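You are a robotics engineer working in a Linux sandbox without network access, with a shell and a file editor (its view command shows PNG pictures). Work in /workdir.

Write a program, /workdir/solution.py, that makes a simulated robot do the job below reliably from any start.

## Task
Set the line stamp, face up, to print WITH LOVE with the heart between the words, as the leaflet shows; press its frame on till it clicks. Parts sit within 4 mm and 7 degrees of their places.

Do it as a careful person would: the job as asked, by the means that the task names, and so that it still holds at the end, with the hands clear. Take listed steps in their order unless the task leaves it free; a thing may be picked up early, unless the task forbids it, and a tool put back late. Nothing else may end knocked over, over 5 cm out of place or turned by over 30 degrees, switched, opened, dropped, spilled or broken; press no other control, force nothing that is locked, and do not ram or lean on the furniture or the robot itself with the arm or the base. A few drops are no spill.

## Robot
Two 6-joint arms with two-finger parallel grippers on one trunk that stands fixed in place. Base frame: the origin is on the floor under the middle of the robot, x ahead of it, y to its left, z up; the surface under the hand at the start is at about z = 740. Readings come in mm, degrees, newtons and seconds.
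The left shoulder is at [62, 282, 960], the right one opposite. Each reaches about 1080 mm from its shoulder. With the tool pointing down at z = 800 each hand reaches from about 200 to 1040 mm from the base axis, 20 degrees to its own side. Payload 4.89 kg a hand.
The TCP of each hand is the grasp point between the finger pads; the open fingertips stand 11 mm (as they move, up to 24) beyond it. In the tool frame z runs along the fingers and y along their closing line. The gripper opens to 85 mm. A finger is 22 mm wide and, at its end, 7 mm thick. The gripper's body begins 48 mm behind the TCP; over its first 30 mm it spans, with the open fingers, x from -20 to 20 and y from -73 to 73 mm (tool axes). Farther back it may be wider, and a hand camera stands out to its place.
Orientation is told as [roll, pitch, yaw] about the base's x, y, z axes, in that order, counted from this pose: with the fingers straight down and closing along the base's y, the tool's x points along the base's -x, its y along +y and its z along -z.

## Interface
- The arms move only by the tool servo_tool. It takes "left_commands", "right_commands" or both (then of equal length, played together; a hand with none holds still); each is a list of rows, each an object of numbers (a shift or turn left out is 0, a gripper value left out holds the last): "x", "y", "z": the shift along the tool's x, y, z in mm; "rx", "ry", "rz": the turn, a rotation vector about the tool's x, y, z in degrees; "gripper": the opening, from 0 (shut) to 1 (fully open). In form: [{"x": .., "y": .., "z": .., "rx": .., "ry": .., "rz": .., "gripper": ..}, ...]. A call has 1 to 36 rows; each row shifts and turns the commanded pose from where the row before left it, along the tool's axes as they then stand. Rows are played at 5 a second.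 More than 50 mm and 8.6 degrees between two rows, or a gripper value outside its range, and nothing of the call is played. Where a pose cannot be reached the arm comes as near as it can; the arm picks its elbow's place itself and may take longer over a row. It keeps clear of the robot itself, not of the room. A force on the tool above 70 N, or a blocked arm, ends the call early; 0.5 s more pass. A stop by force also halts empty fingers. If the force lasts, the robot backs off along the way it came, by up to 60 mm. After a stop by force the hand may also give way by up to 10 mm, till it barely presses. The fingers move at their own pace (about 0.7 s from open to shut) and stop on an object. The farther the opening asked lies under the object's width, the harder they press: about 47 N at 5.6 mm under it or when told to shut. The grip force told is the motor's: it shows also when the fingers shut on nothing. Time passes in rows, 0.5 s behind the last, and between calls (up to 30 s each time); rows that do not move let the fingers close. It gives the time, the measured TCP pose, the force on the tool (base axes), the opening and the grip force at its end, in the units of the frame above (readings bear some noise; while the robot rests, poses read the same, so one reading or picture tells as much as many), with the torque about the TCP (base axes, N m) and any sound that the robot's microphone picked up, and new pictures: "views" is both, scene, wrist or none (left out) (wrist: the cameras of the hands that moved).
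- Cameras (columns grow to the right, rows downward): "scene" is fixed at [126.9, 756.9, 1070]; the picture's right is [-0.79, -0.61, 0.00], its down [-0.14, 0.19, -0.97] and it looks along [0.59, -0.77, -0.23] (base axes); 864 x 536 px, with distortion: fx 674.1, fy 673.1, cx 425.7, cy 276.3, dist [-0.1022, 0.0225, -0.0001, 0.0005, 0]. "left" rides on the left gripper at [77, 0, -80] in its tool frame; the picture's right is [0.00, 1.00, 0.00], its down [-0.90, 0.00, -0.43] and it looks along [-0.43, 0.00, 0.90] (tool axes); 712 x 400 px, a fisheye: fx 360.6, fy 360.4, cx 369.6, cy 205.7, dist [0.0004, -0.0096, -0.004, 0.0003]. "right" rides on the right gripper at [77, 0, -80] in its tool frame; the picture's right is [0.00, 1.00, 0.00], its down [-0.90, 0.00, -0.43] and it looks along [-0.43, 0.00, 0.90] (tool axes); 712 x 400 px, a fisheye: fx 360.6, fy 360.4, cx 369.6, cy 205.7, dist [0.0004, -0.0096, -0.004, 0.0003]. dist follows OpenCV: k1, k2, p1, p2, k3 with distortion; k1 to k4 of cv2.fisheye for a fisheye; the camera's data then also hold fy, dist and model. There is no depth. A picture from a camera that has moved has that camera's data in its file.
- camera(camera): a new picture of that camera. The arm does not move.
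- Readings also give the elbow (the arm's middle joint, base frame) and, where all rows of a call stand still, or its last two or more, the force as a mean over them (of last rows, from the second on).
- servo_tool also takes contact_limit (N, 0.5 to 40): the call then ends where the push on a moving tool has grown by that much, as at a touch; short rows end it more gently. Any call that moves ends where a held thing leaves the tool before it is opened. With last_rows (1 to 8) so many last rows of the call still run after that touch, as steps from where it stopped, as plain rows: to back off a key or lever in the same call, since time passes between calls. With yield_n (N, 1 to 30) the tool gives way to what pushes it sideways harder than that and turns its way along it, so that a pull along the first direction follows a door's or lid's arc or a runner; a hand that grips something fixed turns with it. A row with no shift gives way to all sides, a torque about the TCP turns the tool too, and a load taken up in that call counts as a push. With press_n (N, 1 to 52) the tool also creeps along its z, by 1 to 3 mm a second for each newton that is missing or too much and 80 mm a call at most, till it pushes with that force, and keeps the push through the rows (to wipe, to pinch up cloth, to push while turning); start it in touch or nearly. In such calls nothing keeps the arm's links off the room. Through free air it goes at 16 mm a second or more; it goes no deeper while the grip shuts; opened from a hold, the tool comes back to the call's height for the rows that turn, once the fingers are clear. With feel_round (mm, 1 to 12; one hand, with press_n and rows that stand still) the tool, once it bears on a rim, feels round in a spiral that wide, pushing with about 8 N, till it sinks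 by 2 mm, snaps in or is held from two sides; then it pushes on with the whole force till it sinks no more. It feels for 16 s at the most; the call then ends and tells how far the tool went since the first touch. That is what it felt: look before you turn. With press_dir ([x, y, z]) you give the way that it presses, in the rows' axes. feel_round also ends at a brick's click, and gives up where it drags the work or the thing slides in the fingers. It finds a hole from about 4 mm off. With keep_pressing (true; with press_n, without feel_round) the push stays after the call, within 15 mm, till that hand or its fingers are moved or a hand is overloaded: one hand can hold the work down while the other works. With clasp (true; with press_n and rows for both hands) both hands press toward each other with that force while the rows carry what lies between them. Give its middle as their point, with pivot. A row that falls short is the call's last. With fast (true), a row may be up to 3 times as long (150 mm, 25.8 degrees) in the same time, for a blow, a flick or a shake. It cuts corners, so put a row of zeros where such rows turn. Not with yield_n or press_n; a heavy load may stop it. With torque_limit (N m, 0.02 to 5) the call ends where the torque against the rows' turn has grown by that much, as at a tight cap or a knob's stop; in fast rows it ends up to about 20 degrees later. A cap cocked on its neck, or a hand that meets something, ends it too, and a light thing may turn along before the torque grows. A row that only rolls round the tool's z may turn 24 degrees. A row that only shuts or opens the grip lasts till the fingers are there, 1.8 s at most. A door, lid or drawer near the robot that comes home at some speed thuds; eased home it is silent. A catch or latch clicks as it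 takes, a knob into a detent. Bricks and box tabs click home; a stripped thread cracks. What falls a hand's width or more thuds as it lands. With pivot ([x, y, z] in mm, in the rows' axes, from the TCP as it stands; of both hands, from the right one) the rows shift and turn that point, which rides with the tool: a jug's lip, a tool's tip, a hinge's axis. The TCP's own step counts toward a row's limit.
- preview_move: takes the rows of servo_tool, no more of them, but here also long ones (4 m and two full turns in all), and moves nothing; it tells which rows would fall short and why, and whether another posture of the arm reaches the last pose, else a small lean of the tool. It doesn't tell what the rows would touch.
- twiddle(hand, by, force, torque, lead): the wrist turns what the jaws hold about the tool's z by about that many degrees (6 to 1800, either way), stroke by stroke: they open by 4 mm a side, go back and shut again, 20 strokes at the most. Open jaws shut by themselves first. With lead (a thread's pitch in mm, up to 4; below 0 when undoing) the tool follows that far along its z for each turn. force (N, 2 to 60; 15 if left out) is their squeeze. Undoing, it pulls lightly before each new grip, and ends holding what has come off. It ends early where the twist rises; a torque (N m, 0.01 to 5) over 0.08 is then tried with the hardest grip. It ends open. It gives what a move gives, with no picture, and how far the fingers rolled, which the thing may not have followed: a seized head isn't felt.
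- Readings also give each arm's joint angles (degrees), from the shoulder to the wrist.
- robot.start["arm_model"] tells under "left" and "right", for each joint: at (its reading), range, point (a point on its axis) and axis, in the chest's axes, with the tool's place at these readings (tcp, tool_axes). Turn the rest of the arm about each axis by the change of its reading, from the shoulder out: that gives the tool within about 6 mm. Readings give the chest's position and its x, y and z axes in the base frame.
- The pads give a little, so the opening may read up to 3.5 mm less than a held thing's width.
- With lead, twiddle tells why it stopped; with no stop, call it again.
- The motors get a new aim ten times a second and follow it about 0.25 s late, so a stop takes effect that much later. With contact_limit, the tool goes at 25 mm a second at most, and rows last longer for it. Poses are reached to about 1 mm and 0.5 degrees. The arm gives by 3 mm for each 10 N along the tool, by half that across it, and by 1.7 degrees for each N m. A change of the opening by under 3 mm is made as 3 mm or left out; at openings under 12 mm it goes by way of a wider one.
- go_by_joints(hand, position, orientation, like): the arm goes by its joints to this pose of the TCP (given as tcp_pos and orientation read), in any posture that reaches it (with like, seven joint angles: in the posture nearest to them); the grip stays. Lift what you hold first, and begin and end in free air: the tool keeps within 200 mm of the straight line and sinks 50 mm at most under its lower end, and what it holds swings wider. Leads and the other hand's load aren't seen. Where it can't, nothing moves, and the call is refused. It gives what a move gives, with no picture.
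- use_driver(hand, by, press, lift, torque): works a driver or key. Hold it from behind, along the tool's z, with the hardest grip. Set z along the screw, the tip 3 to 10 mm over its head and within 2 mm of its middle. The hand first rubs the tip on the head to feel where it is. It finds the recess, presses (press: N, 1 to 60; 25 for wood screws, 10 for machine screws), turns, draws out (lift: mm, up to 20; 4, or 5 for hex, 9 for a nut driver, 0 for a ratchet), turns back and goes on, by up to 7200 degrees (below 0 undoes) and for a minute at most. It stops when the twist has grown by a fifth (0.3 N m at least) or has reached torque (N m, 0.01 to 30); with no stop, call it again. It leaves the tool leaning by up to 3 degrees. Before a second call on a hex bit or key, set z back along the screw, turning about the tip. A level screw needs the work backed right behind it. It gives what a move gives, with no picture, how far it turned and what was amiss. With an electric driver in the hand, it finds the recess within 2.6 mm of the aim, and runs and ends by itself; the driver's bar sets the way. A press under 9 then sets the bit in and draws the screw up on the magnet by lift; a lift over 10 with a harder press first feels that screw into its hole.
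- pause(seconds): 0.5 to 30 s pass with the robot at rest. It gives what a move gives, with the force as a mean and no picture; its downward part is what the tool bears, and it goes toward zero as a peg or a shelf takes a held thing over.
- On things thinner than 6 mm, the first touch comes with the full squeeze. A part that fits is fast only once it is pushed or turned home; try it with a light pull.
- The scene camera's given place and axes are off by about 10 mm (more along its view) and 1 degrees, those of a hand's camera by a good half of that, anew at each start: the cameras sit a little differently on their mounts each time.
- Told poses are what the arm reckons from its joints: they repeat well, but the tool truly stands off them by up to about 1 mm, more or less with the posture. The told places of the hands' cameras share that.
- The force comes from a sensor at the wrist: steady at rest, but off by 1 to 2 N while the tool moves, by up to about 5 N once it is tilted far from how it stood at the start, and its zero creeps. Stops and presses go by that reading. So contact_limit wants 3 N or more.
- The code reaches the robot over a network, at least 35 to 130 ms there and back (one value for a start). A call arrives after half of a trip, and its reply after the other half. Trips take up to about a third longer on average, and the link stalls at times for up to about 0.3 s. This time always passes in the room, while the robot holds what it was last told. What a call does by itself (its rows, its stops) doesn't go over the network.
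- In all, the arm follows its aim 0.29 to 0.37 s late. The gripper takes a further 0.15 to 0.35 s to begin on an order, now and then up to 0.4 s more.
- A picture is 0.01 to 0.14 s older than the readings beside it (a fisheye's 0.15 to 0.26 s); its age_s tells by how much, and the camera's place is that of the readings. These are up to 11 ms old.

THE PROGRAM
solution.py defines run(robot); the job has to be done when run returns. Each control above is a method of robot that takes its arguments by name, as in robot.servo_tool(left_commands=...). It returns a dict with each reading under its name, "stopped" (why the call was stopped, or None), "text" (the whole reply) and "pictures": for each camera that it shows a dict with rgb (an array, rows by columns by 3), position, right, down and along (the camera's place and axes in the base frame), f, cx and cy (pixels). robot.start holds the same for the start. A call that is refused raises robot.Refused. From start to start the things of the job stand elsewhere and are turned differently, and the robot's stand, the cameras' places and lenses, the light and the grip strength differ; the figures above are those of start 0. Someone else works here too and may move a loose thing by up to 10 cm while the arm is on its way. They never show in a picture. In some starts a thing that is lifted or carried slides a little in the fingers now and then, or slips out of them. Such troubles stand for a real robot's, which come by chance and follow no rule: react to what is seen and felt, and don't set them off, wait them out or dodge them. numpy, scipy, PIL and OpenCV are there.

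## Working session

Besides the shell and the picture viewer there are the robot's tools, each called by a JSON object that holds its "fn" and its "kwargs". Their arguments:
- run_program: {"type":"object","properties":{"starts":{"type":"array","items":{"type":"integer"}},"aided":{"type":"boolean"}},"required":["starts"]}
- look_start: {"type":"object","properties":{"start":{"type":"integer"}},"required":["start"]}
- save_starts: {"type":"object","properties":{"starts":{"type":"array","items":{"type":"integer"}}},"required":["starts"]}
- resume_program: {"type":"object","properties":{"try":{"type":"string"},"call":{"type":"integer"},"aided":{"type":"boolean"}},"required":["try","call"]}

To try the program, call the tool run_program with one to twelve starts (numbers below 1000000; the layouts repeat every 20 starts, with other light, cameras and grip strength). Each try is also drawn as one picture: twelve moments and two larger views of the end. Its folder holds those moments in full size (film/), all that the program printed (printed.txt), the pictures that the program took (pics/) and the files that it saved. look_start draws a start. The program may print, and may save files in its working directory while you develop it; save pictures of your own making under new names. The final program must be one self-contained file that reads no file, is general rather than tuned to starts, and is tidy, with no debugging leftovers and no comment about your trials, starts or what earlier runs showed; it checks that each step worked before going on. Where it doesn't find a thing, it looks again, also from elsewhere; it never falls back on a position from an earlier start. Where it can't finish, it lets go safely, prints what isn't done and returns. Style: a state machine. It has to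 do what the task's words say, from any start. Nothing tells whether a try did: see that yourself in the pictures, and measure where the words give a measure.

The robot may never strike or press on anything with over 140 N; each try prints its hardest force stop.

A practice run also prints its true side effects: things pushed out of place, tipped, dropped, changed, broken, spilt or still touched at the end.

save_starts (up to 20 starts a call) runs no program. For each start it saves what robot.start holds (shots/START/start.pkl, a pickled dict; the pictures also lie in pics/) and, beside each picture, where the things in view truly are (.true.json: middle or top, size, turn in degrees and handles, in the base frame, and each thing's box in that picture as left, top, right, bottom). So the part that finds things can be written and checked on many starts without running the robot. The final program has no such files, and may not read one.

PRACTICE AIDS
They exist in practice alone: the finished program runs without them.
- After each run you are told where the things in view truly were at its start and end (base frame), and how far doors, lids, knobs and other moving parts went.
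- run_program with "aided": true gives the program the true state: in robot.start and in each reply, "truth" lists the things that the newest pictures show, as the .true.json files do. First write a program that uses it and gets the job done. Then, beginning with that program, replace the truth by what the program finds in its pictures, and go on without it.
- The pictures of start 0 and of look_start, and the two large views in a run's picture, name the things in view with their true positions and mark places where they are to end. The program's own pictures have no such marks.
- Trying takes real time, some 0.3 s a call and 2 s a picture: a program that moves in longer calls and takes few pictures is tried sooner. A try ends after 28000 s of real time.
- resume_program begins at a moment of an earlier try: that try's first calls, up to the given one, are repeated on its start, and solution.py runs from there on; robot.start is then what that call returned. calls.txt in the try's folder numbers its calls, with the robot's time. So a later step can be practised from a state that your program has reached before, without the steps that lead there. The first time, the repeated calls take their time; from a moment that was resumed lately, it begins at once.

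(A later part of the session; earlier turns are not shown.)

```bash
cd /workdir && cat src/d_hand.py src/e_plan.py
```

```text
# ---------------------------------------------------------------------- hands

DOWN = turn(y=180)
ROW_SHIFT, ROW_TURN, ROWS_PER_CALL = 40.0, 8.0, 36
ROLL_LIMIT, LEAN_LIMIT, STRETCH_MARGIN = 168.0, 73.0, 10.0


def upright(position, yaw, lean=(0.0, 0.0)):
    """A tool pose: pointing down, turned by yaw, then leant about the base's x and y."""
    return shift(*position) @ turn(*lean) @ turn(z=yaw) @ DOWN


def yaw_and_lean(tool):
    axis = np.cross([0, 0, -1], tool[:3, 2])
    lean = axis[:2] / (norm(axis) + 1e-9) * slope(-tool[:3, 2])
    return heading((turn(*-lean) @ tool @ DOWN)[:3, 0]), lean


def hand_spheres(opening):
    """Rows of x, y, z and radius that cover the hand and its wrist."""
    half, tip = opening / 2, fingertip(opening)
    side = [(x, half + y, tip - z, 0) for x in np.linspace(-11, 11, 5)
            for y, z in ((0, 0), (7, 0), (0, 8), (13, 6), (0, 16), (13, 16), (0, 26), (13, 26))]
    side += [(0, half + 8, tip - 40, 15), (0, half + 18, tip - 52, 16), (0, 53, -68, 21)]
    body = [(0, 0, -68, 26), (0, 0, -115, 42), (0, 0, -150, 42), (0, 0, -195, 46),
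            (0, 0, -242, 58), (-38, 0, -98, 27), (55, 0, -106, 12), (78, 0, -94, 22)]
    return np.vstack([side, np.multiply(side, [1, -1, 1, 1]), body])


class Hand:
    """One arm: its readings, what it reaches, and its moves."""

    def __init__(self, robot, name):
        self.robot, self.name = robot, name
        self.side = 1 if name == "left" else -1
        self.snapped = False
        self.read(robot.start)
        self.camera = self._told_camera(robot.start["pictures"][name])
        self.mat_colour = None
        self.rest = upright((430, 600 * self.side, 1020), 0)
        model = robot.start["arm_model"][name]
        base, shoulder, _, elbow, bend, wrist, flange = np.array(model["point"])
        across, forward, down = np.array(model["axis"])[[1, 5, 6]]
        self.base = base + robot.start["chest position"]
        self.offset = (wrist - base) @ across
        self.span = sum(norm(np.cross(link, across)) for link in (elbow - shoulder, bend - elbow))
        self.wrist_link = abs((flange - wrist) @ forward)
        self.hand_length = abs((wrist - model["tcp"]) @ down)

    def _told_camera(self, picture):
        axes = np.transpose([picture[key] for key in ("right", "down", "along")])
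        camera = shift(*picture["position"])
        camera[:3, :3] = Rotation.from_matrix(axes).as_matrix()
        return inverse(self.pose) @ camera

    def read(self, reply):
        angles = reply[f"{self.name}_orientation"]
        self.pose = shift(*reply[f"{self.name}_tcp_pos"])
        self.pose[:3, :3] = Rotation.from_euler("xyz", angles, degrees=True).as_matrix()
        self.pose = self.pose @ DOWN
        self.opening = reply[f"{self.name}_opening"]
        self.squeeze = reply[f"{self.name}_grasp_force"]
        self.snapped |= any(sound in str(reply.get("heard")) for sound in ("snap", "click"))

    def holds(self, grasp):
        return self.squeeze > 8 and self.opening > grasp.width - SQUEEZE + 1

    def posture(self, tool):
        """The arm's heading, the last joint's roll and the wrist's bend for a tool pose."""
        wrist = tool[:3, 3] - self.hand_length * tool[:3, 2]
        arm = wrist - self.base
        swing = np.arctan2(arm[1], arm[0]) - np.arcsin(self.offset / max(norm(arm[:2]), 150))
        across = np.array([-np.sin(swing), np.cos(swing), 0.0])
        forward = np.cross(tool[:3, 2], across)
        forward /= norm(forward) + 1e-9
        roll = np.degrees(np.arctan2(-forward @ tool[:3, 1], -forward @ tool[:3, 0]))
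        bend = wrist - self.wrist_link * forward - self.offset * across
        return np.degrees(swing), roll, bend

    def reaches(self, tool):
        _, roll, bend = self.posture(tool)
        return (abs(roll) < ROLL_LIMIT and slope(-tool[:3, 2]) < LEAN_LIMIT
                and 220 < norm(bend - self.base) < self.span - STRETCH_MARGIN)

    def spheres(self, tool, opening, load=None):
        """Centres and radii that cover the arm's end and the corners of its load."""
        local = hand_spheres(opening)
        if load is not None:
            local = np.vstack([local, np.c_[load, np.zeros(len(load))]])
        bend = self.posture(tool)[2]
        wrist = tool[:3, 3] - self.hand_length * tool[:3, 2]
        return (np.vstack([apply(tool, local[:, :3]), bend, (bend + wrist) / 2]),
                np.r_[local[:, 3], 60, 65])

    def glide(self, start, goal, step=ROW_SHIFT):
        """Poses on a straight line, turning the way that the last joint allows."""
        (yaw, lean), (last_yaw, last_lean) = yaw_and_lean(start), yaw_and_lean(goal)
        by_joints = sum(self.posture(goal)[:2]) - sum(self.posture(start)[:2])
        spin = by_joints + wrap(last_yaw - yaw - by_joints)
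        way = goal[:3, 3] - start[:3, 3]
        rows = max(norm(way) / step, (abs(spin) + norm(last_lean - lean)) / ROW_TURN)
        count = int(np.ceil(rows - 1e-6))
        return [upright(start[:3, 3] + t * way, yaw + t * spin, lean + t * (last_lean - lean))
                for t in np.arange(1, count + 1) / count]

    def follow(self, poses, opening=None, still=0, **limits):
        """Plays one row for each pose, then `still` rows; stops where a call is stopped."""
        rows = []
        for before, after in itertools.pairwise([self.pose, *poses]):
            step = inverse(before) @ after
            values = np.r_[step[:3, 3], rotation_vector(step)].tolist()
            rows.append(dict(zip(("x", "y", "z", "rx", "ry", "rz"), values)))
        rows += [{} for _ in range(still if rows else max(still, 1))]
        if opening is not None:
            rows[0]["gripper"] = float(np.clip(opening / FULL_OPENING, 0, 1))
        for first in range(0, len(rows), ROWS_PER_CALL):
            commands = {f"{self.name}_commands": rows[first:first + ROWS_PER_CALL]}
            reply = self.robot.servo_tool(**commands, **limits)
            self.read(reply)
            if reply["stopped"]:
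                break
        return reply

    def move(self, goal, step=ROW_SHIFT, **options):
        return self.follow(self.glide(self.pose, goal, step), **options)

    def grip(self, opening):
        return self.follow([], opening, still=4)

    def release(self, grasp):
        """Opens the fingers a little and draws them back."""
        self.grip(grasp.opening)
        self.move(backed_off(self.pose), 12)

    def picture(self):
        """A picture taken once the arm has settled."""
        self.follow([], still=1)
        return View(self.robot.camera(camera=self.name)["pictures"][self.name], self)


# ------------------------------------------------------------------- planning

CEILING = TABLE + 44
MARGIN, SPREAD, SQUEEZE, HOVER = 1.5, 10.0, 5.6, 35.0
STEEPEST = 61.0
YAWS = range(0, 360, 30)
LEANS = [(0.0, 0.0)] + [(angle * np.cos(a), angle * np.sin(a))
                        for angle in (15, 30) for a in np.radians(range(0, 360, 45))]

Plan = namedtuple("Plan", "hand grasp")


class Grasp(namedtuple("Grasp", "tool width spread", defaults=[SPREAD])):
    """The tool's pose in the part's frame, the width held, and how much wider the fingers open."""

    @property
    def opening(self):
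        return self.width + self.spread


class Obstacles:
    """Boxes to keep clear of."""

    def __init__(self, bodies):
        pairs = [(inverse(pose), limits) for pose, boxes in bodies for limits in boxes]
        self.frames, self.boxes = (np.array(part, float) for part in zip(*pairs))

    def clearance(self, centres, radii=0.0):
        local = centres @ self.frames[:, :3, :3].transpose(0, 2, 1) + self.frames[:, None, :3, 3]
        gaps = np.maximum(self.boxes[:, None, 0] - local, local - self.boxes[:, None, 1])
        return norm(gaps.clip(0)).min(0) - radii

    def allow(self, hand, tools, opening, load=None):
        return all(map(hand.reaches, tools)) and all(
            self.clearance(*hand.spheres(tool, opening, load)).min() > MARGIN for tool in tools)


def variants(name, pose):
    """The poses in which a part looks just as in this one."""
    return [pose, pose @ turn(z=180)] if name in SAME_WHEN_TURNED else [pose]


def by_ease(hand, grasp, poses):
    """A part's poses, in the order of how far the wrist has to roll for them."""
    return sorted(poses, key=lambda pose: abs(hand.posture(pose @ grasp.tool)[1]))


def backed_off(tool):
    return tool @ shift(z=-HOVER)


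def clamped(grasp, tool):
    """A grasp once the fingers, shut at `tool` in the part's frame, have centred the part."""
    pose = inverse(tool)
    across = max(np.vstack([pose[:3, :3].T, -pose[:3, :3].T]), key=lambda axis: axis[1])
    straighten = turn(*np.degrees(np.cross(across, [0, 1, 0])))
    x, y, z = apply(pose @ grasp.tool, (0, 0, fingertip(grasp.width)))
    return grasp._replace(tool=inverse(shift(x, 0, z) @ straighten @ shift(-x, -y, -z) @ pose))


def grasp_at(tips, width, yaw=0, spread=SPREAD):
    """The grasp that comes down along the z of the pose `tips`, with the fingertips at it."""
    return Grasp(tips @ upright((0, 0, fingertip(width)), yaw), width, spread)


def setting_grasp(name):
    """The grasp that sets a part: above the rim, and clear of the block set before.

    The camera is then over the free end of the channel, or over the frame's nearer end.
    """
    if name == "frame":
        return grasp_at(shift(-20, 0, 2), OUTSIDE[1])
    return grasp_at(shift(WIDTHS[name] / 2 - 1.5 - FINGER_WIDTH / 2, 0, 12), NECK_DEPTH)


def can_set(name, grasp):
    """Whether a part can be set as it sits in the fingers."""
    wanted = setting_grasp(name)
    if grasp.width != wanted.width or not near(grasp.tool, wanted.tool, 16, 15):
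        return False
    fingers = apply(grasp.tool, corners(finger_boxes(grasp.width, TIP_THICKNESS))).reshape(-1, 3)
    if name == "frame":
        return fingers[:, 2].min() > 0
    beside = fingers[fingers[:, 2] < BLOCK_HEIGHT]
    return (len(beside) > 0 and beside[:, 0].max() < WIDTHS[name] / 2 + 0.3
            and beside[:, 2].min() > RIM_HEIGHT - FLOOR_HEIGHT + 0.8)


def frame_grasps():
    """Grasps across the frame or one of its rails: from its face, from behind, from its edge."""
    holds = []
    for side, hole in (FACE_UP, WINDOW[1]), (FACE_DOWN, SKIRT[1]):
        rail = (OUTSIDE[1] - hole) / 2
        holds += [(side @ shift(z=height), OUTSIDE[1], SPREAD) for height in (2, 4.5)]
        holds += [(side @ shift(0, (hole + rail) / 2, 4.5) @ turn(x=tilt), rail, 7)
                  for tilt in (0, 10, 20, 30)]
    edge = shift(0, WINDOW[1] / 2 + 3, FRAME_HEIGHT / 2) @ turn(x=-90)
    holds.append((edge, FRAME_HEIGHT, SPREAD))
    return [grasp_at(level((along, 0, 0), end) @ tips, width, yaw, spread)
            for (tips, width, spread), along, end, yaw in itertools.product(
                holds, (0, -20, 20, -40, 40, -60, 60), (0, 180), (0, 180))]


def taking_grasps():
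    """Grasps that take the frame by its face from the other hand, upright or leaning out."""
    holds = shift(z=2), shift(z=7.5) @ turn(y=36)
    return [grasp_at(turn(z=end) @ shift(x=along) @ tips, OUTSIDE[1], yaw, 2 * SPREAD)
            for tips, along, end, yaw in itertools.product(holds, (40, 60), (0, 180), (0, 180))]


def needs_turning(name, grasp):
    """Whether a grasp has the frame from behind or by its edge, and so cannot lay it down."""
    return name == "frame" and grasp.tool[2, 2] > -0.5


@functools.cache
def other_grasps(name, *ups):
    """Grasps that suit the part with each of the directions `ups` on top, the best first."""
    if name == "frame":
        return frame_grasps()
    shape, ups = BLOCKS[name], np.array(ups)
    floors = (shape.hull @ ups.T).min(0)
    x, z = (a.ravel() for a in np.meshgrid(np.arange(-14.5, 15), np.arange(-14.5, 15)))
    across, along = (a.ravel() for a in np.meshgrid(np.arange(-15, 16, 2.5), np.arange(-10, 15, 2)))
    closings = {"depth": np.eye(4), "width": turn(z=90), "height": turn(x=90)}
    found = []
    for closing, camera, angle in itertools.product(closings, (0, 180), range(0, 360, 15)):
        axes = shift(*shape.middle) @ closings[closing] @ turn(y=angle) @ turn(z=camera) @ DOWN
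        tilt = max(between(-axes[:3, 2], up) for up in ups)
        if tilt > STEEPEST:
            continue
        cells = apply(axes, np.c_[x, 0 * x, z])
        sizes = {"depth": np.where(cells[:, 2] < FOOT_HEIGHT, FOOT_DEPTH, NECK_DEPTH),
                 "width": WIDTHS[name], "height": BLOCK_HEIGHT}
        widths = shape.contains(cells) * sizes[closing]
        inside = np.minimum(FINGER_WIDTH / 2 - abs(x - across[:, None]), along[:, None] - z)
        width = (widths * (inside > -2.5)).max(1)
        area = ((inside > 0) & (widths == width[:, None]) & (widths > 0)).sum(1)
        tips = np.array([(i * FINGER_WIDTH / 2, j * 24, 0) for i in (-1, 1) for j in (-1, 1)])
        tips = apply(axes, tips + np.c_[across, 0 * along, along][:, None])
        room = (tips @ ups.T - floors).min((1, 2))
        cost = tilt - area.clip(0, 130) / 3 - 2 * room.clip(0, 9) + 40 * (closing == "height")
        for k, spread in itertools.product(np.flatnonzero((area > 45) & (room > 2)), (SPREAD, 7)):
            tool = axes @ shift(x=across[k], z=along[k] - fingertip(width[k]))
            found.append((cost[k] - 8 * spread, Grasp(tool, float(width[k]), spread)))
    return [grasp for _, grasp in sorted(found, key=lambda pair: pair[0])]


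class World:
    """Where things are believed to be, and the moves that this allows."""

    def __init__(self, hands, bench):
        self.hands, self.bench, self.mount = hands, bench, np.eye(4)
        self.loose = {}
        self.row = {}
        self.failed = []

    def slot(self, name, gap=0.0):
        """A part's place on the mount, a block's `gap` short of the one before it."""
        if name == "frame":
            return self.mount @ shift(z=LEDGE_HEIGHT)
        return self.mount @ shift(*SLOTS[name]) @ shift(x=-gap)

    def loose_end(self):
        """How far the block set last stands short of its place."""
        for name, pose in reversed(self.row.items()):
            return max(0.0, (inverse(self.mount @ pose) @ self.slot(name))[0, 3])
        return 0.0

    def on_mount(self, name):
        return covers(self.mount, OUTSIDE + 10, apply(self.loose[name], SHAPES[name].middle))

    def height_at(self, point):
        """The height of what a part lying here would rest on."""
        stamp = self.parts(self.loose)
        depth, _, _ = cast(np.r_[point[:2], CEILING], -UP[None], stamp)
        return max(self.bench.height_at(point), round(CEILING - depth[0], 1))

    def spot_at(self, point):
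        """Where to look for a block that may lie at this point of the bench."""
        return np.r_[point[:2], self.height_at(point) + 15]

    def settled(self, name, pose, direction):
        """A block's pose, moved along a direction to where it rests on what is there."""
        shape, steps = BLOCKS[name], np.arange(-60.0, 60.0)[:, None] * direction
        core = apply(pose, shape.middle + 0.8 * (shape.points[::4] - shape.middle))
        room = self.obstacles([name]).clearance((steps[:, None] + core).reshape(-1, 3))
        touch = (room.reshape(len(steps), -1).min(1) == 0).argmax()
        return shift(*steps[touch] - 2.5 * direction) @ pose

    @staticmethod
    def like(known, pose):
        """A long part's pose, turned end for end if it is more like the known one so."""
        return pose if pose[:3, 0] @ known[:3, 0] > 0 else pose @ turn(z=180)

    def refit_mount(self, views, rough, slack, others=()):
        """Fits the mount with its blocks near a rough pose; tells whether it is there."""
        others = [*others, *self.bench.screens(), *self.parts(stamp=False)]
        shape = SET_MOUNT if len(self.row) == len(ORDER) else MOUNT
        if shape is MOUNT:
            others += [(rough @ pose, BLOCKS[name].boxes) for name, pose in self.row.items()]
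        found = best_fit(views, shape, abreast(rough), slack, others=others)
        if found.score > FAIR:
            self.mount = found.pose
        return found.score > FAIR

    def refit_block(self, view, name):
        """Fits a block of the row; tells whether it stands in its place."""
        slot = self.slot(name)
        found = best_fit([view], BLOCKS[name], [slot, self.slot(name, 3)], SEATED,
                         others=self.parts([name]), axes=slot)
        stands = found.score > FAIR and near(found.pose, slot, 3.5, 5)
        if stands:
            self.row[name] = inverse(self.mount) @ found.pose
        return stands

    def find_mount(self, views):
        """Seeks the mount anywhere in the views; tells whether it was found."""
        rough = self.bench.find_long_part(views, MOUNT)
        shifts = () if rough is None else (0, -4, 4)
        poses = [self.like(self.mount, rough) @ shift(x=x) for x in shifts]
        return any(self.refit_mount(views, pose, FLAT) for pose in [*poses, self.mount])

    def find_frame(self, views):
        """Seeks the frame, flat or aslant and either way up; tells whether it was found."""
        rough, screens = self.bench.find_long_part(views, FRAME), self.bench.screens()
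        if rough is None:
            return False
        on_blocks = FLOOR_HEIGHT + NECK_HEIGHT - SKIRT_HEIGHT
        heights = RAIL_HEIGHT, 0, PLATE_HEIGHT, RIM_HEIGHT, on_blocks
        poses = [pose for height in heights for pose in abreast(raised(rough, height))]
        tilts = [turn(y=10), turn(y=-10), *(turn(x=x) for x in (20, -20, 40, -40, 65, -65, 90))]
        lengthwise = turn(z=heading(rough[:3, 0]))
        slants = [resting(FRAME, lengthwise @ tilt, rough[:3, 3]) for tilt in tilts]
        poses, slants = ([pose @ side for side in (FACE_UP, FACE_DOWN) for pose in group]
                         for group in (poses, slants))
        flat = best_fit(views, FRAME, poses, FLAT, others=screens)
        free = best_fit(views, FRAME, [flat.pose, *slants], FREE,
                        reaches=(8, 6, 6, 4, 4, 3, 2, 2), others=screens)
        found = flat if flat.score > free.score - 0.1 else free
        if found.score > FAIR:
            self.loose["frame"] = found.pose
        return found.score > FAIR

    def known(self, without=(), stamp=True):
        """The shapes and poses of the loose parts, and of the mount with what is set in it."""
        poses = dict(self.loose)
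        if stamp:
            poses.update({name: self.mount @ pose for name, pose in self.row.items()})
        things = [(SHAPES[name], pose) for name, pose in poses.items() if name not in without]
        return [*things, (MOUNT, self.mount)] if stamp else things

    def parts(self, without=(), stamp=True):
        """The same as bodies."""
        return [(pose, shape.boxes) for shape, pose in self.known(without, stamp)]

    def obstacles(self, without=(), stamp=True):
        return Obstacles(self.bench.bodies() + self.parts(without, stamp))

    def airspace(self):
        """What bounds a move across the bench, over all that lies on it."""
        floor = self.bench.mat, [box(*MAT, 0, CEILING - TABLE)]
        return Obstacles([*self.bench.bodies(), *self.parts(stamp=False), floor])

    def has_failed(self, hand, tool):
        return any(hand is other and near(tool, pose, 12, 10) for other, pose in self.failed)

    def route(self, hand, goal, opening, load=None):
        """Poses up, across and down to the goal, as low as is clear; or None."""
        airspace, step = self.airspace(), ROW_SHIFT if load is None else ROW_SHIFT / 2
        start, ends, front = hand.pose, [], self.bench.mat[0, 3] - MAT[0] / 2 + 50
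        for tool in (start, goal):
            centres, radii = hand.spheres(tool, opening, load)
            ends.append(raised(tool, max(0.0, CEILING + 3 - (centres[:, 2] - radii).min())))
        for higher, nearer in itertools.product((0, 20, 60, 150, 250), (0, 100, 200, 300)):
            stops = [raised(end, higher) for end in ends]
            if nearer:
                stops[1:1] = [shift(x=np.clip(front - stop[0, 3], -nearer, 0)) @ stop
                              for stop in stops]
            legs = [hand.glide(a, b, step) for a, b in itertools.pairwise([start, *stops, goal])]
            across = [pose for leg in legs[1:-1] for pose in leg]
            if airspace.allow(hand, across, opening, load):
                return [pose for leg in legs for pose in leg]
        return None

    def viewpoint(self, active, target, opening, toward=UP, unlike=None, distance=160.0):
        """A hand, and a pose in which its camera sees the target; or None.

        It looks from about the direction `toward`, and well aside from the point `unlike`.
        """
        options = []
        for hand, yaw, lean, sight in itertools.product(self.hands, YAWS, LEANS, (8, 22)):
            tool = upright((0, 0, 0), yaw, lean)
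            line = (tool @ turn(y=-sight))[:3, 2]
            tool[:3, 3] = target - distance * line - tool[:3, :3] @ hand.camera[:3, 3]
            effort = 0.5 * norm(lean) + 0.06 * abs(wrap(yaw)) + 25 * (hand is not active)
            if unlike is None or between(-line, unlike - target) > 25:
                options.append((between(-line, toward) + effort, hand, tool, line))
        airspace, screens = self.airspace(), self.bench.screens()
        for _, hand, tool, line in sorted(options, key=lambda option: option[0]):
            if (not self.has_failed(hand, tool) and airspace.allow(hand, [tool], opening)
                    and cast(target - distance * line, line[None], screens)[0] > distance - 15):
                return hand, tool
        return None

    def can_grasp(self, hand, grasp, pose, obstacles):
        """Whether a hand can take a part at this pose, or leave it there."""
        tool = pose @ grasp.tool
        return (not self.has_failed(hand, tool) and hand.reaches(raised(tool, 55))
                and obstacles.allow(hand, [tool, backed_off(tool)], grasp.opening))

    def setting_place(self, hand, name, grasp):
        """The pose on the mount to which a hand can bring a part in this grasp, or None."""
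        obstacles = self.obstacles([name], stamp=False)
        places = variants(name, self.slot(name)) if name == "frame" else [self.slot(name)]
        return next((place for place in by_ease(hand, grasp, places)
                     if self.can_grasp(hand, grasp, place, obstacles)), None)

    def direct_plan(self, name, pose, hands, obstacles):
        """A plan that takes a part from this pose straight to the mount, or None."""
        grasp = setting_grasp(name)
        for hand in hands:
            for variant in by_ease(hand, grasp, variants(name, pose)):
                if (self.can_grasp(hand, grasp, variant, obstacles)
                        and self.setting_place(hand, name, grasp) is not None):
                    return Plan(hand, Grasp(inverse(pose) @ variant @ grasp.tool, grasp.width))
        return None

    def free_spots(self, name, count=8):
        """Flat places with room all round, near the mount and far from the last failures."""
        bench, radius = self.bench, norm(SHAPES[name].hull[:, :2]).max()
        x, y = np.meshgrid(*(np.arange(-half, half, 15) for half in MAT / 2 - radius - 35))
        spots = apply(bench.mat, np.c_[x.ravel(), y.ravel(), np.zeros(x.size)])
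        on_board = covers(bench.board, BOARD - 2 * radius - 40, spots)
        spots[on_board, 2] += PLATE_HEIGHT
        spots = spots[on_board | ~covers(bench.board, BOARD + 2 * radius + 40, spots)]
        bodies = bench.screens() + self.parts([name]) + [(bench.rest, [box(*REST, 0, RAIL_HEIGHT)])]
        room = Obstacles(bodies).clearance(spots + 5 * UP) - radius
        merit = room.clip(0, 70) - 0.1 * norm(spots[:, :2] - (600, self.mount[1, 3]))
        chosen = []
        for spot in spots[room > 15][np.argsort(-merit[room > 15])]:
            if len(chosen) < count and all(norm(spot - other) > 50 for other in chosen):
                chosen.append(spot)
        return chosen

    def staging_places(self, name, attitude):
        """Poses on free spots from which the part can go on: to the mount, or onto its foot."""
        obstacles, places = self.obstacles([name]), []
        for spot, yaw in itertools.product(self.free_spots(name), sorted(map(wrap, YAWS), key=abs)):
            pose = resting(SHAPES[name], turn(z=yaw) @ attitude, spot)
            if slope(attitude[:3, 2]) < 1:
                useful = self.direct_plan(name, pose, self.hands, obstacles)
            else:
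                useful = any(self.can_grasp(hand, grasp, pose, obstacles) for hand in self.hands
                             for grasp in other_grasps(name, tuple(attitude[2, :3]), tuple(UP))[:8])
            if useful:
                places.append(pose)
        return places

    @staticmethod
    def stages(name):
        """The attitudes in which a part may be put down on its way, the better ones first."""
        return UPRIGHT if name == "frame" else UPRIGHT + ON_SIDE + ON_FRONT

    def plan(self, name, active, due):
        """The hand and grasp with which a loose part comes nearest to being set, or None.

        A part that is not yet due is only moved out of the way.
        """
        pose, obstacles = self.loose[name], self.obstacles([name])
        hands = sorted(self.hands, key=lambda hand: hand is not active)
        plan = self.direct_plan(name, pose, hands, obstacles) if due else None
        for attitude in self.stages(name) if plan is None else []:
            grasps = other_grasps(name, tuple(pose[2, :3]), tuple(attitude[2, :3]))
            if self.on_mount(name) and slope(attitude[:3, 2]) < 1:
                grasps = [setting_grasp(name), *grasps]
            plans = (Plan(hand, grasp) for grasp in grasps for hand in hands)
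            plans = (plan for plan in plans if self.can_grasp(*plan, pose, obstacles))
            plans = list(itertools.islice(plans, 40))
            places = self.staging_places(name, attitude) if plans else []
            for plan, place in itertools.product(plans, places):
                held = clamped(plan.grasp, plan.grasp.tool)
                if needs_turning(name, held) or self.can_grasp(plan.hand, held, place, obstacles):
                    return plan
            plan = None
        return plan

    def staging_place(self, hand, name, grasp):
        """Where a hand can put down the part that it holds, or None.

        The place is a little higher where the fingertips stand out under the part.
        """
        obstacles = self.obstacles([name])
        for attitude in self.stages(name):
            if slope(-(attitude @ grasp.tool)[:3, 2]) < STEEPEST + 8:
                places = self.staging_places(name, attitude)
                for lift, place in itertools.product((0, 5, 10), places):
                    if self.can_grasp(hand, grasp, raised(place, lift), obstacles):
                        return raised(place, lift)
        return None

    def handover(self, giver, taker, grasp):
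        """The pose in which a hand holds the frame out, and the other one's grasp; or None."""
        meeting, airspace = apply(self.bench.mat, (120 - MAT[0] / 2, 0, 200)), self.airspace()
        for taking, yaw in itertools.product(taking_grasps(), YAWS):
            given = upright(meeting, yaw, ((1 - LEAN_LIMIT) * giver.side, 0))
            taken = given @ inverse(grasp.tool) @ taking.tool
            ours, our_radii = giver.spheres(given, grasp.opening)
            theirs, their_radii = taker.spheres(taken, taking.opening)
            room = (norm(ours[:, None] - theirs) - our_radii[:, None] - their_radii).min()
            from_own_side = taken[1, 2] * taker.side < -0.2
            if (room > 10 and from_own_side and not self.has_failed(giver, given)
                    and airspace.allow(giver, [given], grasp.opening)
                    and airspace.allow(taker, [taken], taking.opening)):
                return given, taking
        return None
```

```bash
cd /workdir && cat w/devlog.py w/resume.py w/sum.py w/dev.py w/build.sh; ls runs | tail -12; grep -n "" runs/031_start27/log.txt | sed -n 1,10p
```

```text
# ---- dev only: keeps every view, logs states, fits and moves
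import pickle as _pickle, time as _time
np.set_printoptions(precision=2, suppress=True, linewidth=200)
_LOG = {"n": 0, "f": open("log.txt", "w"), "truth": {}, "t": 0}
def _log(*a): print(*a, file=_LOG["f"], flush=True)
def _p(P): return np.r_[P[:3, 3], heading(P[:3, 0]), slope(P[:3, 2])].round(1)
_view_init = View.__init__
def _logged_view(self, picture, hand):
    _view_init(self, picture, hand)
    self.number = _LOG["n"] = _LOG["n"] + 1
    job = _LOG["job"]; w = job.world
    _pickle.dump(dict(picture={k: (cv2.imencode('.png', v)[1] if k == 'rgb' else v) for k, v in picture.items()}, name=hand.name, pose=hand.pose, opening=hand.opening,
                      camera=hand.camera, mat=hand.mat_colour, part=job.name, grasp=job.grasp and tuple(job.grasp), truth=dict(_LOG["truth"]), state=_LOG.get("state"),
                      world=w and dict(mount=w.mount, loose=dict(w.loose), row=dict(w.row), bench=w.bench.__dict__)), open(f"v{self.number:03d}.pkl", "wb"))
    _log("   view", self.number, hand.name)
View.__init__ = _logged_view
_follow = Hand.follow
def _logged_follow(self, poses, opening=None, still=0, **limits):
    r = _follow(self, poses, opening, still, **limits)
    _LOG["t"] = r["t"]
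    for t in r.get("truth") or []: _LOG["truth"][t["name"]] = t
    snd = r.get("heard")
    if poses or opening is not None or snd or limits:
        err = (lambda e: np.r_[e[:3, 3], rotation_vector(e)].round(2))(inverse(poses[-1]) @ self.pose) if poses else ""
        _log("   mv", self.name[0], len(poses), self.pose[:3, 3].round(1), "err", err, "op %.1f sq %.0f" % (self.opening, self.squeeze), "F", np.array(r[self.name + "_wrist_force"]), limits.get("contact_limit", ""), (r["stopped"] or "")[:70], snd or "")
    return r
Hand.follow = _logged_follow
def _wrap_fit(name):
    inner = globals()[name]
    def wrapped(*a, **k):
        _LOG["depth"] = _LOG.get("depth", 0) + 1
        r = inner(*a, **k); _LOG["depth"] -= 1
        if _LOG["depth"] == 0:
            if name == "read_block": _log("   read", [(g.name, round(float(g.score), 2), round(float(slope(g.pose[:3, 2])))) for g in r[:5]], _p(r[0].pose) if r else "")
            else:
                shape = a[2] if name == "fit_block" else next((k for k, v in {**SHAPES, "mount": MOUNT, "stamp": SET_MOUNT}.items() if v is a[1]), "?")
                start = a[3] if name == "fit_block" else a[2][0] if name == "best_fit" else a[2]
                e = inverse(start) @ r.pose
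                _log("   fit", shape, "%.2f/%d" % (r.score, r.seen), _p(r.pose), "moved", np.r_[e[:3, 3], rotation_vector(e)].round(2))
        return r
    globals()[name] = wrapped
for _n in ("fit", "best_fit", "fit_block", "read_block"): _wrap_fit(_n)
def _wrap_state(name):
    inner = getattr(Job, name)
    def wrapped(self):
        _LOG["job"] = self; _LOG["state"] = name
        _log(name.upper(), self.name, "t=%.0f cpu=%.0f" % (_LOG["t"], _time.process_time()))
        return inner(self)
    setattr(Job, name, wrapped)
for _n, _f in list(vars(Job).items()):
    if callable(_f) and _f.__code__.co_argcount == 1 and _n not in ("run", "load", "held_pose", "holds", "park", "let_go", "missing", "due", "aim", "height", "overview"): _wrap_state(_n)
_run = Job.run
def _logged_run(self):
    _LOG["job"] = self; _run(self)
Job.run = _logged_run

# ---- dev only: rebuilds a Job from a logged view
import glob as _glob
def resumed(robot, folder, number, start):
    real = robot.start
    class Proxy:
        def __getattr__(s, k): return getattr(robot, k)
    proxy = Proxy(); proxy.start = _pickle.load(open(f"/workdir/shots/{start % 20}/start.pkl", "rb")); proxy.Refused = robot.Refused
    job = Job(proxy); _LOG["job"] = job
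    reply = robot.pause(seconds=0.5)
    hands = {h.name: h for h in job.hands}
    for n in range(1, number + 1):
        d = _pickle.load(open(f"/workdir/runs/{folder}/v{n:03d}.pkl", "rb"))
        h = hands[d["name"]]; h.camera, h.mat_colour = d["camera"], d["mat"]
    for hand in job.hands: hand.read(reply)
    w = d["world"]; b = Bench.__new__(Bench); b.__dict__ = w["bench"]
    job.world = World(job.hands, b); job.world.mount = w["mount"]; job.world.loose, job.world.row = w["loose"], w["row"]
    job.hand, job.name, job.grasp = h, d["part"], d["grasp"] and Grasp(*d["grasp"])
    if job.grasp: job.place = job.held_pose(); job.origin = job.held_pose()
    return job

def go_on(job, state):
    job.survey, real = (lambda: (setattr(job, "survey", real), state)[1]), job.survey
    job.run()
import sys,glob,re
for a in sys.argv[1:]:
  for d in sorted(glob.glob(f'/workdir/runs/{int(a):03d}_*')):
    L=open(d+'/log.txt').read().split('\n')
    st=[l.split() for l in L if l[:1].isupper()]
    s=' '.join(x[0].lower() for x in st)
    out=[];i=0
    normal='choose devise approach pick inspect carry lower insert seat check_block'.split()
    names=[x[0].lower() for x in st]
    while i<len(st):
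        if names[i:i+10]==normal: out.append('['+st[i+2][1]+']'); i+=10; continue
        j=i
        while j<len(st) and names[j]==names[i]: j+=1
        out.append(names[i]+(':'+st[i][1] if names[i] in('approach','recover') else '')+(f'*{j-i}' if j-i>1 else '')); i=j
    ev=[l.split()[-1] for l in L if re.search(r'(snap|click|thud|crack)\s*$',l)]
    print(d.split('/')[-1],st[-1][2],st[-1][3],' '.join(out),ev)
import pickle,glob,sys,time,json
import numpy as np, cv2
np.set_printoptions(precision=2,suppress=True,linewidth=200)
_src=''.join(open(f).read() for f in sorted(glob.glob('/workdir/src/[a-y]_*.py')))
exec(compile(_src,'sol','exec'),globals())
DOWN0=np.diag([-1.,1,-1,1])
def tp(pos,ori):
    T=np.eye(4); T[:3,:3]=Rotation.from_euler('xyz',ori,degrees=True).as_matrix(); T[:3,3]=pos; return T@DOWN0
CAM0=np.eye(4); CAM0[:3,3]=[76.9,0,-80]; _a=np.radians(25.5); CAM0[:3,:3]=np.array([[0,1,0],[-np.cos(_a),0,-np.sin(_a)],[-np.sin(_a),0,np.cos(_a)]]).T
class FH:
    def __init__(s): s.camera=CAM0.copy(); s.opening=85.
def camT(p):
    T=np.eye(4); R=np.array([p['right'],p['down'],p['along']],float).T; u,_,vt=np.linalg.svd(R); T[:3,:3]=u@vt; T[:3,3]=p['position']; return T
def oldview(f,hand,h='left',src='tcp'):
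    p,tr,rd=pickle.load(open(f,'rb'))
    hand.pose=tp(rd[h+'_tcp_pos'],rd[h+'_orientation']) if src=='tcp' else camT(p)@inverse(CAM0)
    if src=='mix': hand.pose[:3,3]=rd[h+'_tcp_pos']
    hand.opening=rd[h+'_opening']
    v=View(p,hand); v.rgb=p['rgb']; return v,tr
def tpose(t):
    return level([t['centre'][0],t['centre'][1],t['foot_top_z'][0]],t['yaw'])
def overlay(v,items,sc=3,crop=None,others=(),gamma=.7):
    im=cv2.resize((255*(v.image/255.)**gamma).astype(np.uint8),None,fx=sc,fy=sc,interpolation=cv2.INTER_CUBIC)
    for shape,pose in items:
        hid=[] if shape is OPEN_FINGERS else [v.own_hand()]+[(p,s.boxes) for s,p in items if s is not shape and s is not OPEN_FINGERS]
        pts,px,n,br,ti,_,w=expected_edges(v,shape,pose,hid)
        for p,b,t in zip(px,br,ti):
            cv2.circle(im,tuple(np.int32(((p+.5)*sc-.5)*8)),8,(0,0,255) if t!=0 else (0,255,0) if b!=0 else (255,0,255),-1,cv2.LINE_AA,3)
    if crop is not None:
        c=np.int32(crop[0]*sc); r=int(crop[1]*sc); im=cv2.copyMakeBorder(im,2000,2000,2000,2000,0)[c[1]-r+2000:c[1]+r+2000,c[0]-r+2000:c[0]+r+2000]
    return np.ascontiguousarray(im)
def tile(ims,cols,f='/workdir/w/a.png'):
    H=max(i.shape[0] for i in ims);W=max(i.shape[1] for i in ims)
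    ims=[cv2.copyMakeBorder(i,0,H-i.shape[0],0,W-i.shape[1],0) for i in ims]
    while len(ims)%cols: ims.append(np.zeros_like(ims[0]))
    cv2.imwrite(f,np.vstack([np.hstack(ims[i:i+cols]) for i in range(0,len(ims),cols)])[:,:,::-1])
def joint(hand,groups,reaches,fingers=(),slack=(10,10,10,1,1,1)):
    """groups: list of [shape,pose,views,slack]"""
    n=6+6*len(groups); drift=np.zeros(n)
    for reach in reaches:
        R=[];M=[];W=[]
        for gi,g in list(enumerate(groups))+[(-1,[OPEN_FINGERS,None,fingers])]:
            for v in g[2]:
                pose=v.tool if gi<0 else g[1]
                m=match_edges(v,g[0],pose,reach)
                rows=np.zeros((len(m.rows),n))
                if gi>=0: rows[:,6+6*gi:12+6*gi]=m.rows
                arm=apply(pose,g[0].middle)-v.eye; C=v.camera[:3,:3]
                rows[:,:3]=-m.rows[:,:3]@C; rows[:,3:6]=-(m.rows[:,3:]+np.radians(np.cross(arm,m.rows[:,:3])))@C
                R.append(rows);M.append(m.misses);W.append(m.weights)
        R,M,W=map(np.concatenate,(R,M,W))
        st=robust_solve(R,M,W,reach/3,np.r_[slack,np.concatenate([g[3] for g in groups]) if groups else []],drift); drift+=st
        hand.camera=hand.camera@shift(*st[:3])@turn(*st[3:6])
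        for gi,g in enumerate(groups): g[1]=nudged(g[0],g[1],st[6+6*gi:12+6*gi])
    d=inverse(CAM0)@hand.camera
    r=M-R@st
    print('cam',d[:3,3],rotation_vector(d),'rms',np.sqrt((W*np.minimum(r*r,1)).sum()/W.sum()).round(4))
def edge_report(items,sym=(1,1,0)):
    """items: (shape,pose,view,key fn); solves the offset of each edge class"""
    acc={}
    for shape,pose,v,keyf in items:
        hid=[] if shape is OPEN_FINGERS else [v.own_hand()]
        pts=expected_edges(v,shape,pose,hid)[0]; m=match_edges(v,shape,pose,2)
        if not len(pts): continue
        L=apply(inverse(pose),pts); S=m.rows[:,:3]@pose[:3,:3]
        for l,s,mi,w in zip(L,S,m.misses,m.weights):
            d=norm(shape.points-l); k=d.argmin()
            if d[k]>.01: continue
            ax=int(shape.tangents[k].argmax()); sg=np.where(np.array(sym)>0,np.sign(l),1)
            key=keyf(ax,(l*sg).round(1)); 
            acc.setdefault(key,[]).append((np.delete(s*sg,ax),mi,w))
    for k in sorted(acc):
        A=np.array([a[0] for a in acc[k]]);b=np.array([a[1] for a in acc[k]]);w=np.array([a[2] for a in acc[k]])
        if w.sum()<8: continue
        x=robust_solve(A,b,w,.7,[1,1],np.zeros(2)); C=np.linalg.inv((A.T*w)@A+np.eye(2))
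        print(k,'n',len(b),'w %.2f'%w.mean(),'off',x,'sd',np.sqrt(np.diag(C))*.5)
kf=lambda ax,l:('xyz'[ax],)+tuple(float(q) for q in np.delete(l,ax))
def logview(f,hands):
    d=pickle.load(open(f,'rb')); p=dict(d['picture']); p['rgb']=cv2.imdecode(p['rgb'],1)
    if d['name'] not in hands:
        h=hands[d['name']]=FH(); h.name=d['name']; h.camera=d['camera'].copy(); h.mat_colour=d['mat']
    h=hands[d['name']]; h.pose=d['pose']; h.opening=d['opening']
    v=View(p,h); v.rgb=p['rgb']; return v
def survey(s):
    d=f'/workdir/runs/{"007" if s<10 else "008"}_start{s}'; H={}
    vs=[logview(f,H) for f in sorted(glob.glob(d+'/v*.pkl'))]
    for h in H.values(): h.mat_colour=mat_colour([v for v in vs if v.hand is h])
    T=pickle.load(open(d+'/truth.pkl','rb'))
    return vs,T,H

def survey2(s):
    import os
    vs,T,H=survey(s); f=f'/workdir/w/cam{s}.pkl'
    if not os.path.exists(f):
        for h in H.values():
            own=[v for v in vs if v.hand is h]; centre_camera(own); fit_camera(own,[],(4,3,2,2))
        pickle.dump({k:h.camera for k,h in H.items()},open(f,'wb'))
    for k,c in pickle.load(open(f,'rb')).items(): H[k].camera=c
    return vs,T,H
NAMES={'stamp frame':'frame','heart type block':'heart',**{f'letter {n.lower()} type block':n for n in 'WITHLOVE'}}
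class FakeRobot:
    def __init__(s,n): s.start=pickle.load(open(f'/workdir/shots/{n}/start.pkl','rb'))
def fake_world(s):
    import os
    vs,T,H=survey2(s); f=f'/workdir/w/bench{s}.pkl'
    if not os.path.exists(f): pickle.dump(Bench(vs).__dict__,open(f,'wb'))
    b=Bench.__new__(Bench); b.__dict__=pickle.load(open(f,'rb'))
    r=FakeRobot(s); hands=[Hand(r,'left'),Hand(r,'right')]
    m=tpose(T['stamp mount']); m=m if m[0,0]>0 else m@turn(z=180)
    w=World(hands,b); w.mount=m; w.loose={NAMES[k]:tpose(t) for k,t in T.items() if k in NAMES}
    return w,T
def runview(run,n):
    f=glob.glob(f'/workdir/runs/{run:03d}_*/v{n:03d}.pkl')[0] if isinstance(run,int) else f'/workdir/runs/{run}/v{n:03d}.pkl'
    v=logview(f,{}); v.d=pickle.load(open(f,'rb')); w=v.d['world']
    if w:
        b=Bench.__new__(Bench); b.__dict__=w['bench']; v.world=World([],b); v.world.mount=w['mount']; v.world.loose=w['loose']; v.world.row=w['row']
    return v
def crop(v,point,items=(),r=60,sc=4,gamma=.7):
    return overlay(v,list(items),sc,(v.project(np.asarray(point,float)),r),gamma=gamma)
cd /workdir; cat src/[a-y]_*.py w/devlog.py "$@" > solution.py; python -c "import ast;ast.parse(open('/workdir/solution.py').read())"
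027_start23
028_start12
029_start12
030_start12
031_start24
031_start25
031_start26
031_start27
031_start28
031_start29
031_start30
031_start31
1:SURVEY None t=0 cpu=0
2:   mv l 0 [ 532.4  176.9 1067.2] err  op 85.2 sq 0 F [ 0.2 -0.2  0. ]   
3:   mv r 0 [ 637.3 -256.9 1073. ] err  op 85.2 sq 0 F [-0.1  0.2  0. ]   
4:   mv r 11 [ 430.2 -600.4 1019.8] err [-0.2 -0.4  0.2 -0.1  0.   0. ] op 85.2 sq 0 F [ 0.5 -0.1 -0.2]   
5:   mv l 5 [ 520.3  359.8 1059.8] err [-0.32 -0.2   0.16  0.3   0.2  -0.  ] op 85.2 sq 0 F [-0.2 -1.   0.3]   
6:   view 1 left
7:   mv l 6 [ 739.9  359.7 1059.9] err [ 0.09 -0.3   0.11  0.   -0.1   0.  ] op 85.2 sq 0 F [-0.1  0.2 -0.2]   
8:   view 2 left
9:   mv l 6 [ 739.9  139.5 1059.9] err [ 0.09 -0.5   0.11  0.   -0.1   0.  ] op 85.2 sq 0 F [-0.3 -0.5 -0.2]   
10:   view 3 left
```

```bash
cd /workdir && python w/sum.py 31 | grep start27; grep -n -v "   mv " runs/031_start27/log.txt | awk -F: '$1>0' | sed -n '135,260p' | cut -c1-200
```

```text
031_start27 t=2195 cpu=730 survey identify*10 puzzle choose devise approach:W pick inspect put_down identify*2 puzzle [W] [I] choose devise approach:T pick inspect put_down identify*2 puzzle choose devise approach:T pick inspect carry inspect carry lower insert seat check_block [H] [heart] choose devise approach:L pick inspect put_down recover:L identify*2 puzzle*2 choose survey identify*2 puzzle*2 choose devise approach:L identify*2 puzzle*2 choose survey identify*2 puzzle*2 identify*2 puzzle*2 identify*2 puzzle*2 identify*2 puzzle*2 identify*2 puzzle*2 choose survey identify*3 puzzle*2 identify*2 puzzle*2 identify*3 puzzle*2 identify*2 puzzle*2 identify*2 puzzle*2 identify*2 puzzle*2 choose survey identify*2 puzzle*2 choose devise approach:L pick inspect recover:L identify*2 puzzle*2 choose survey identify*2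 puzzle*2 choose devise approach:L devise approach:L identify*2 puzzle*2 choose devise approach:L pick inspect recover:L identify*2 puzzle*2 choose devise approach:L identify*2 puzzle*2 choose devise approach:L identify*2 puzzle*2 choose survey identify*3 puzzle*2 identify*3 puzzle*2 identify*2 puzzle*2 identify*2 puzzle*2 identify*2 puzzle*2 identify*2 puzzle*2 choose survey identify*2 puzzle*2 choose devise approach:L devise approach:L identify*2 puzzle*2 choose survey identify*2 puzzle*2 choose devise approach:L devise approach:L identify*2 puzzle*2 choose survey identify*3 puzzle*2 choose devise approach:L identify*2 puzzle*2 choose devise approach:L identify*2 puzzle*2 choose survey identify*2 puzzle*2 identify*3 puzzle*2 identify*2 puzzle*2 identify*2 puzzle*2 identify*2 puzzle*2 identify*2 puzzle*2 identify*2 puzzle*2 identify*2 puzzle*2 identify*2 puzzle*2 choose survey identify*2 puzzle*2 choose devise approach:L devise approach:L devise approach:L devise approach:L devise approach:L identify*2 puzzle*2 choose survey identify*3 puzzle*2 identify*2 puzzle*2 identify*2 puzzle*2 identify*2 puzzle*2 identify*2 puzzle*2 identify*2 puzzle*2 identify*2 puzzle*2 choose survey identify*2 puzzle*2 identify*3 puzzle*2 identify*2 puzzle*2 identify*2 puzzle*2 identify*2 puzzle*2 choose survey identify*2 puzzle*2 identify*2 puzzle*2 identify*2 puzzle*2 identify*2 puzzle*2 identify*2 puzzle*2 choose survey identify*3 puzzle*2 identify*2 puzzle*2 identify*2 puzzle*2 identify*3 puzzle*2 identify*2 puzzle*2 identify*2 puzzle*2 identify*2 puzzle*2 choose survey wind_up []
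222:   fit T 0.49/99 [ 812.9 -138.   785.    69.7    0.2] moved [-4.19  0.17 -3.64 -0.   10.    0.  ]
223:INSPECT T t=259 cpu=40
224:   view 37 right
225:   fit T 0.50/99 [ 813.  -138.   784.9   69.7    0.2] moved [ 0.   -0.09 -0.01 -0.    0.    0.  ]
226:   fit T 0.45/106 [ 816.  -130.7  788.    69.8   20. ] moved [  4.14  -0.38   1.33  -0.   -10.     0.  ]
227:CARRY T t=260 cpu=41
229:   view 38 right
230:   fit T 0.50/99 [ 812.9 -138.   786.7   69.7    0.2] moved [-0.    0.05  0.   -0.    0.   -0.  ]
231:   fit T 0.42/106 [ 815.9 -130.7  789.8   69.8   20. ] moved [  4.15  -0.28   1.37  -0.   -10.    -0.  ]
232:   fit mount 0.59/324 [ 801.  -167.8  740.    69.8    0. ] moved [ 0.34  0.23  0.   -0.    0.   -0.07]
233:LOWER T t=264 cpu=42
236:   view 39 right
237:   fit T 0.52/99 [ 812.4 -136.7  769.9   69.7    0.2] moved [ 0.    0.03  0.02 -0.    0.   -0.  ]
238:   fit T 0.42/106 [ 815.4 -129.3  772.9   69.8   20. ] moved [  4.14  -0.22   1.31  -0.   -10.     0.  ]
239:   fit mount 0.60/287 [ 801.1 -167.6  740.    69.8    0. ] moved [ 0.21 -0.    0.   -0.    0.   -0.01]
240:INSERT T t=268 cpu=43
243:SEAT T t=275 cpu=43
249:CHECK_BLOCK T t=281 cpu=43
251:   view 40 right
252:   fit mount 0.58/396 [ 801.3 -167.6  740.    69.8    0. ] moved [ 0.14 -0.12  0.   -0.    0.    0.03]
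253:   fit T 0.77/131 [ 813.6 -134.2  755.    70.1    0. ] moved [-0.01 -0.06 -0.   -0.    0.    0.3 ]
254:CHOOSE T t=283 cpu=44
255:DEVISE T t=283 cpu=44
256:APPROACH H t=283 cpu=44
258:   view 41 right
259:   fit H 0.66/186 [819.8  -1.4 739.7 131.    0. ] moved [-0.52 -0.18  0.    0.    0.   -0.13]
260:PICK H t=288 cpu=44
265:INSPECT H t=295 cpu=44
266:   view 42 right
267:   fit H 0.75/123 [819.6  -1.3 788.1 131.1   0.3] moved [-0.    0.04  0.31  0.   -0.    0.  ]
268:CARRY H t=296 cpu=44
270:   view 43 right
271:   fit H 0.58/123 [ 805.5 -153.2  787.    69.6    0.3] moved [ 0.    0.05  0.09  0.    0.   -0.  ]
272:   fit mount 0.54/338 [ 801.6 -166.6  740.    69.8    0. ] moved [ 1.   -0.02  0.   -0.    0.    0.03]
273:LOWER H t=300 cpu=45
276:   view 44 right
277:   fit H 0.61/123 [ 807.2 -152.3  770.7   69.6    0.3] moved [-0.   -0.07 -0.06 -0.    0.    0.  ]
278:   fit mount 0.58/282 [ 801.2 -167.2  740.    69.8    0. ] moved [-0.73  0.17  0.   -0.    0.    0.01]
279:INSERT H t=305 cpu=45
285:SEAT H t=312 cpu=45
291:CHECK_BLOCK H t=319 cpu=45
293:   view 45 right
294:   fit mount 0.61/433 [ 801.4 -166.6  740.    69.8    0. ] moved [ 0.7   0.03  0.   -0.    0.   -0.01]
295:   fit H 0.75/160 [ 808.  -149.1  755.    70.     0. ] moved [ 0.12 -0.16 -0.   -0.   -0.    0.13]
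296:CHOOSE H t=321 cpu=45
297:DEVISE H t=321 cpu=45
298:APPROACH heart t=321 cpu=45
300:   view 46 right
301:   fit heart 0.65/151 [743.3  51.5 739.7  26.    0. ] moved [ 0.55  0.15  0.    0.   -0.    0.83]
302:PICK heart t=324 cpu=46
307:INSPECT heart t=331 cpu=46
308:   view 47 right
309:   fit heart 0.75/88 [742.9  52.3 788.1  26.1   0.4] moved [ 0.   -0.08  0.64 -0.    0.    0.  ]
310:CARRY heart t=331 cpu=46
312:   view 48 right
313:   fit heart 0.51/99 [ 799.2 -169.9  788.2   69.3    0.4] moved [-0.   -0.32 -0.01 -0.   -0.    0.  ]
314:   fit heart 0.39/95 [ 800.4 -166.8  790.6   69.4    9.8] moved [ 0.29 -0.41  1.6  -0.   -0.    0.  ]
315:   fit mount 0.58/326 [ 801.2 -166.4  740.    69.9    0. ] moved [ 0.1   0.26  0.   -0.    0.    0.02]
316:LOWER heart t=336 cpu=47
319:   view 49 right
320:   fit heart 0.50/99 [ 800.  -169.9  770.    69.9    0.2] moved [-0.   -0.1  -0.04  0.    0.   -0.  ]
321:   fit heart 0.41/100 [ 798.8 -173.1  771.4   69.9    9.8] moved [-6.56 -0.12  1.7  -0.   20.    0.  ]
322:   fit mount 0.62/283 [ 801.6 -166.5  740.    69.7    0. ] moved [ 0.08 -0.39  0.   -0.    0.   -0.16]
323:INSERT heart t=340 cpu=48
329:SEAT heart t=348 cpu=48
335:CHECK_BLOCK heart t=355 cpu=48
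337:   view 50 right
338:   fit mount 0.57/439 [ 800.9 -165.4  740.    69.9    0. ] moved [ 0.71  0.97  0.   -0.    0.    0.2 ]
339:   fit heart 0.59/127 [ 800.7 -165.5  755.    69.9    0. ] moved [ 0.24  0.21 -0.    0.   -0.    0.02]
340:CHOOSE heart t=357 cpu=49
341:DEVISE heart t=357 cpu=49
342:APPROACH L t=357 cpu=49
345:   view 51 left
346:   fit L 0.63/144 [793.6 171.7 745.7 115.1   0. ] moved [-0.24 -0.56 -0.    0.   -0.   -0.29]
347:PICK L t=366 cpu=49
352:INSPECT L t=373 cpu=49
353:   view 52 left
354:   fit L 0.74/109 [793.  171.8 788.2 115.2   0. ] moved [-0.   -0.07  0.57 -0.    0.   -0.  ]
355:PUT_DOWN L t=374 cpu=49
357:RECOVER L t=379 cpu=50
360:IDENTIFY L t=382 cpu=50
362:   view 53 left
363:   read [] 
364:IDENTIFY L t=384 cpu=50
365:PUZZLE L t=384 cpu=50
366:   read [('L', 0.05, 120), ('L', 0.05, 140), ('L', 0.05, 120), ('L', 0.05, 120), ('L', 0.05, 140)] [ 559.6 -241.7  758.1  179.2  119.8]
367:PUZZLE L t=384 cpu=53
368:CHOOSE L t=384 cpu=53
369:SURVEY L t=384 cpu=53
371:   view 54 left
373:   view 55 left
375:   view 56 left
377:   view 57 left
380:   view 58 right
382:   view 59 right
384:   view 60 right
386:   view 61 right
387:   fit frame 0.78/2010 [ 737.  -426.7  753.   109.9    0. ] moved [ 0.95  0.17 -0.   -0.    0.   -1.05]
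388:   fit frame 0.79/1966 [ 737.4 -426.7  752.4  110.     1.5] moved [-0.17 -0.34 -0.58 -1.55  0.07  0.02]
389:   fit mount 0.70/3313 [ 800.2 -165.5  740.    69.8    0. ] moved [ 0.5  -2.7   0.    0.   -0.    0.82]
390:IDENTIFY L t=417 cpu=58
392:   view 62 right
393:   read [('E', 0.3, 4), ('L', 0.25, 0), ('V', 0.24, 0), ('V', 0.24, 0), ('O', 0.23, 0)] [537.4 375.5 749.3  -0.    3.8]
394:IDENTIFY L t=426 cpu=59
395:PUZZLE L t=426 cpu=59
396:   read [('L', 0.49, 128), ('L', 0.45, 135), ('L', 0.44, 135)] [537.  379.8 763.2  -0.1 128.5]
398:   view 63 right
399:   read [('L', 0.4, 126), ('L', 0.4, 126), ('L', 0.37, 127), ('L', 0.36, 123), ('L', 0.36, 123)] [533.8 352.3 759.3  93.5 126.4]
400:PUZZLE L t=436 cpu=69
401:CHOOSE L t=436 cpu=69
402:DEVISE L t=436 cpu=69
403:APPROACH L t=436 cpu=69
406:   view 64 left
407:   fit L 0.33/75 [532.3 352.1 755.2 107.1 123.4] moved [-3.27 -2.17  1.87 -6.77  0.58 -9.69]
408:IDENTIFY L t=454 cpu=69
410:   view 65 left
411:   read [('V', 0.3, 9), ('V', 0.3, 9), ('L', 0.25, 9), ('L', 0.25, 8), ('O', 0.24, 8)] [527.  353.  745.  -90.3   8.5]
412:IDENTIFY L t=458 cpu=70
413:PUZZLE L t=458 cpu=70
414:   read [('L', 0.61, 164), ('L', 0.59, 101), ('L', 0.55, 101), ('L', 0.52, 153), ('L', 0.51, 163)] [538.3 366.4 762.9   0.  163.9]
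416:   view 66 left
417:   read [('L', 0.32, 101), ('L', 0.3, 101), ('L', 0.29, 101), ('L', 0.28, 101), ('L', 0.23, 107)] [536.2 384.8 754.2   9.1 101.4]
418:PUZZLE L t=469 cpu=80
419:CHOOSE L t=469 cpu=80
420:SURVEY L t=469 cpu=80
422:   view 67 left
```

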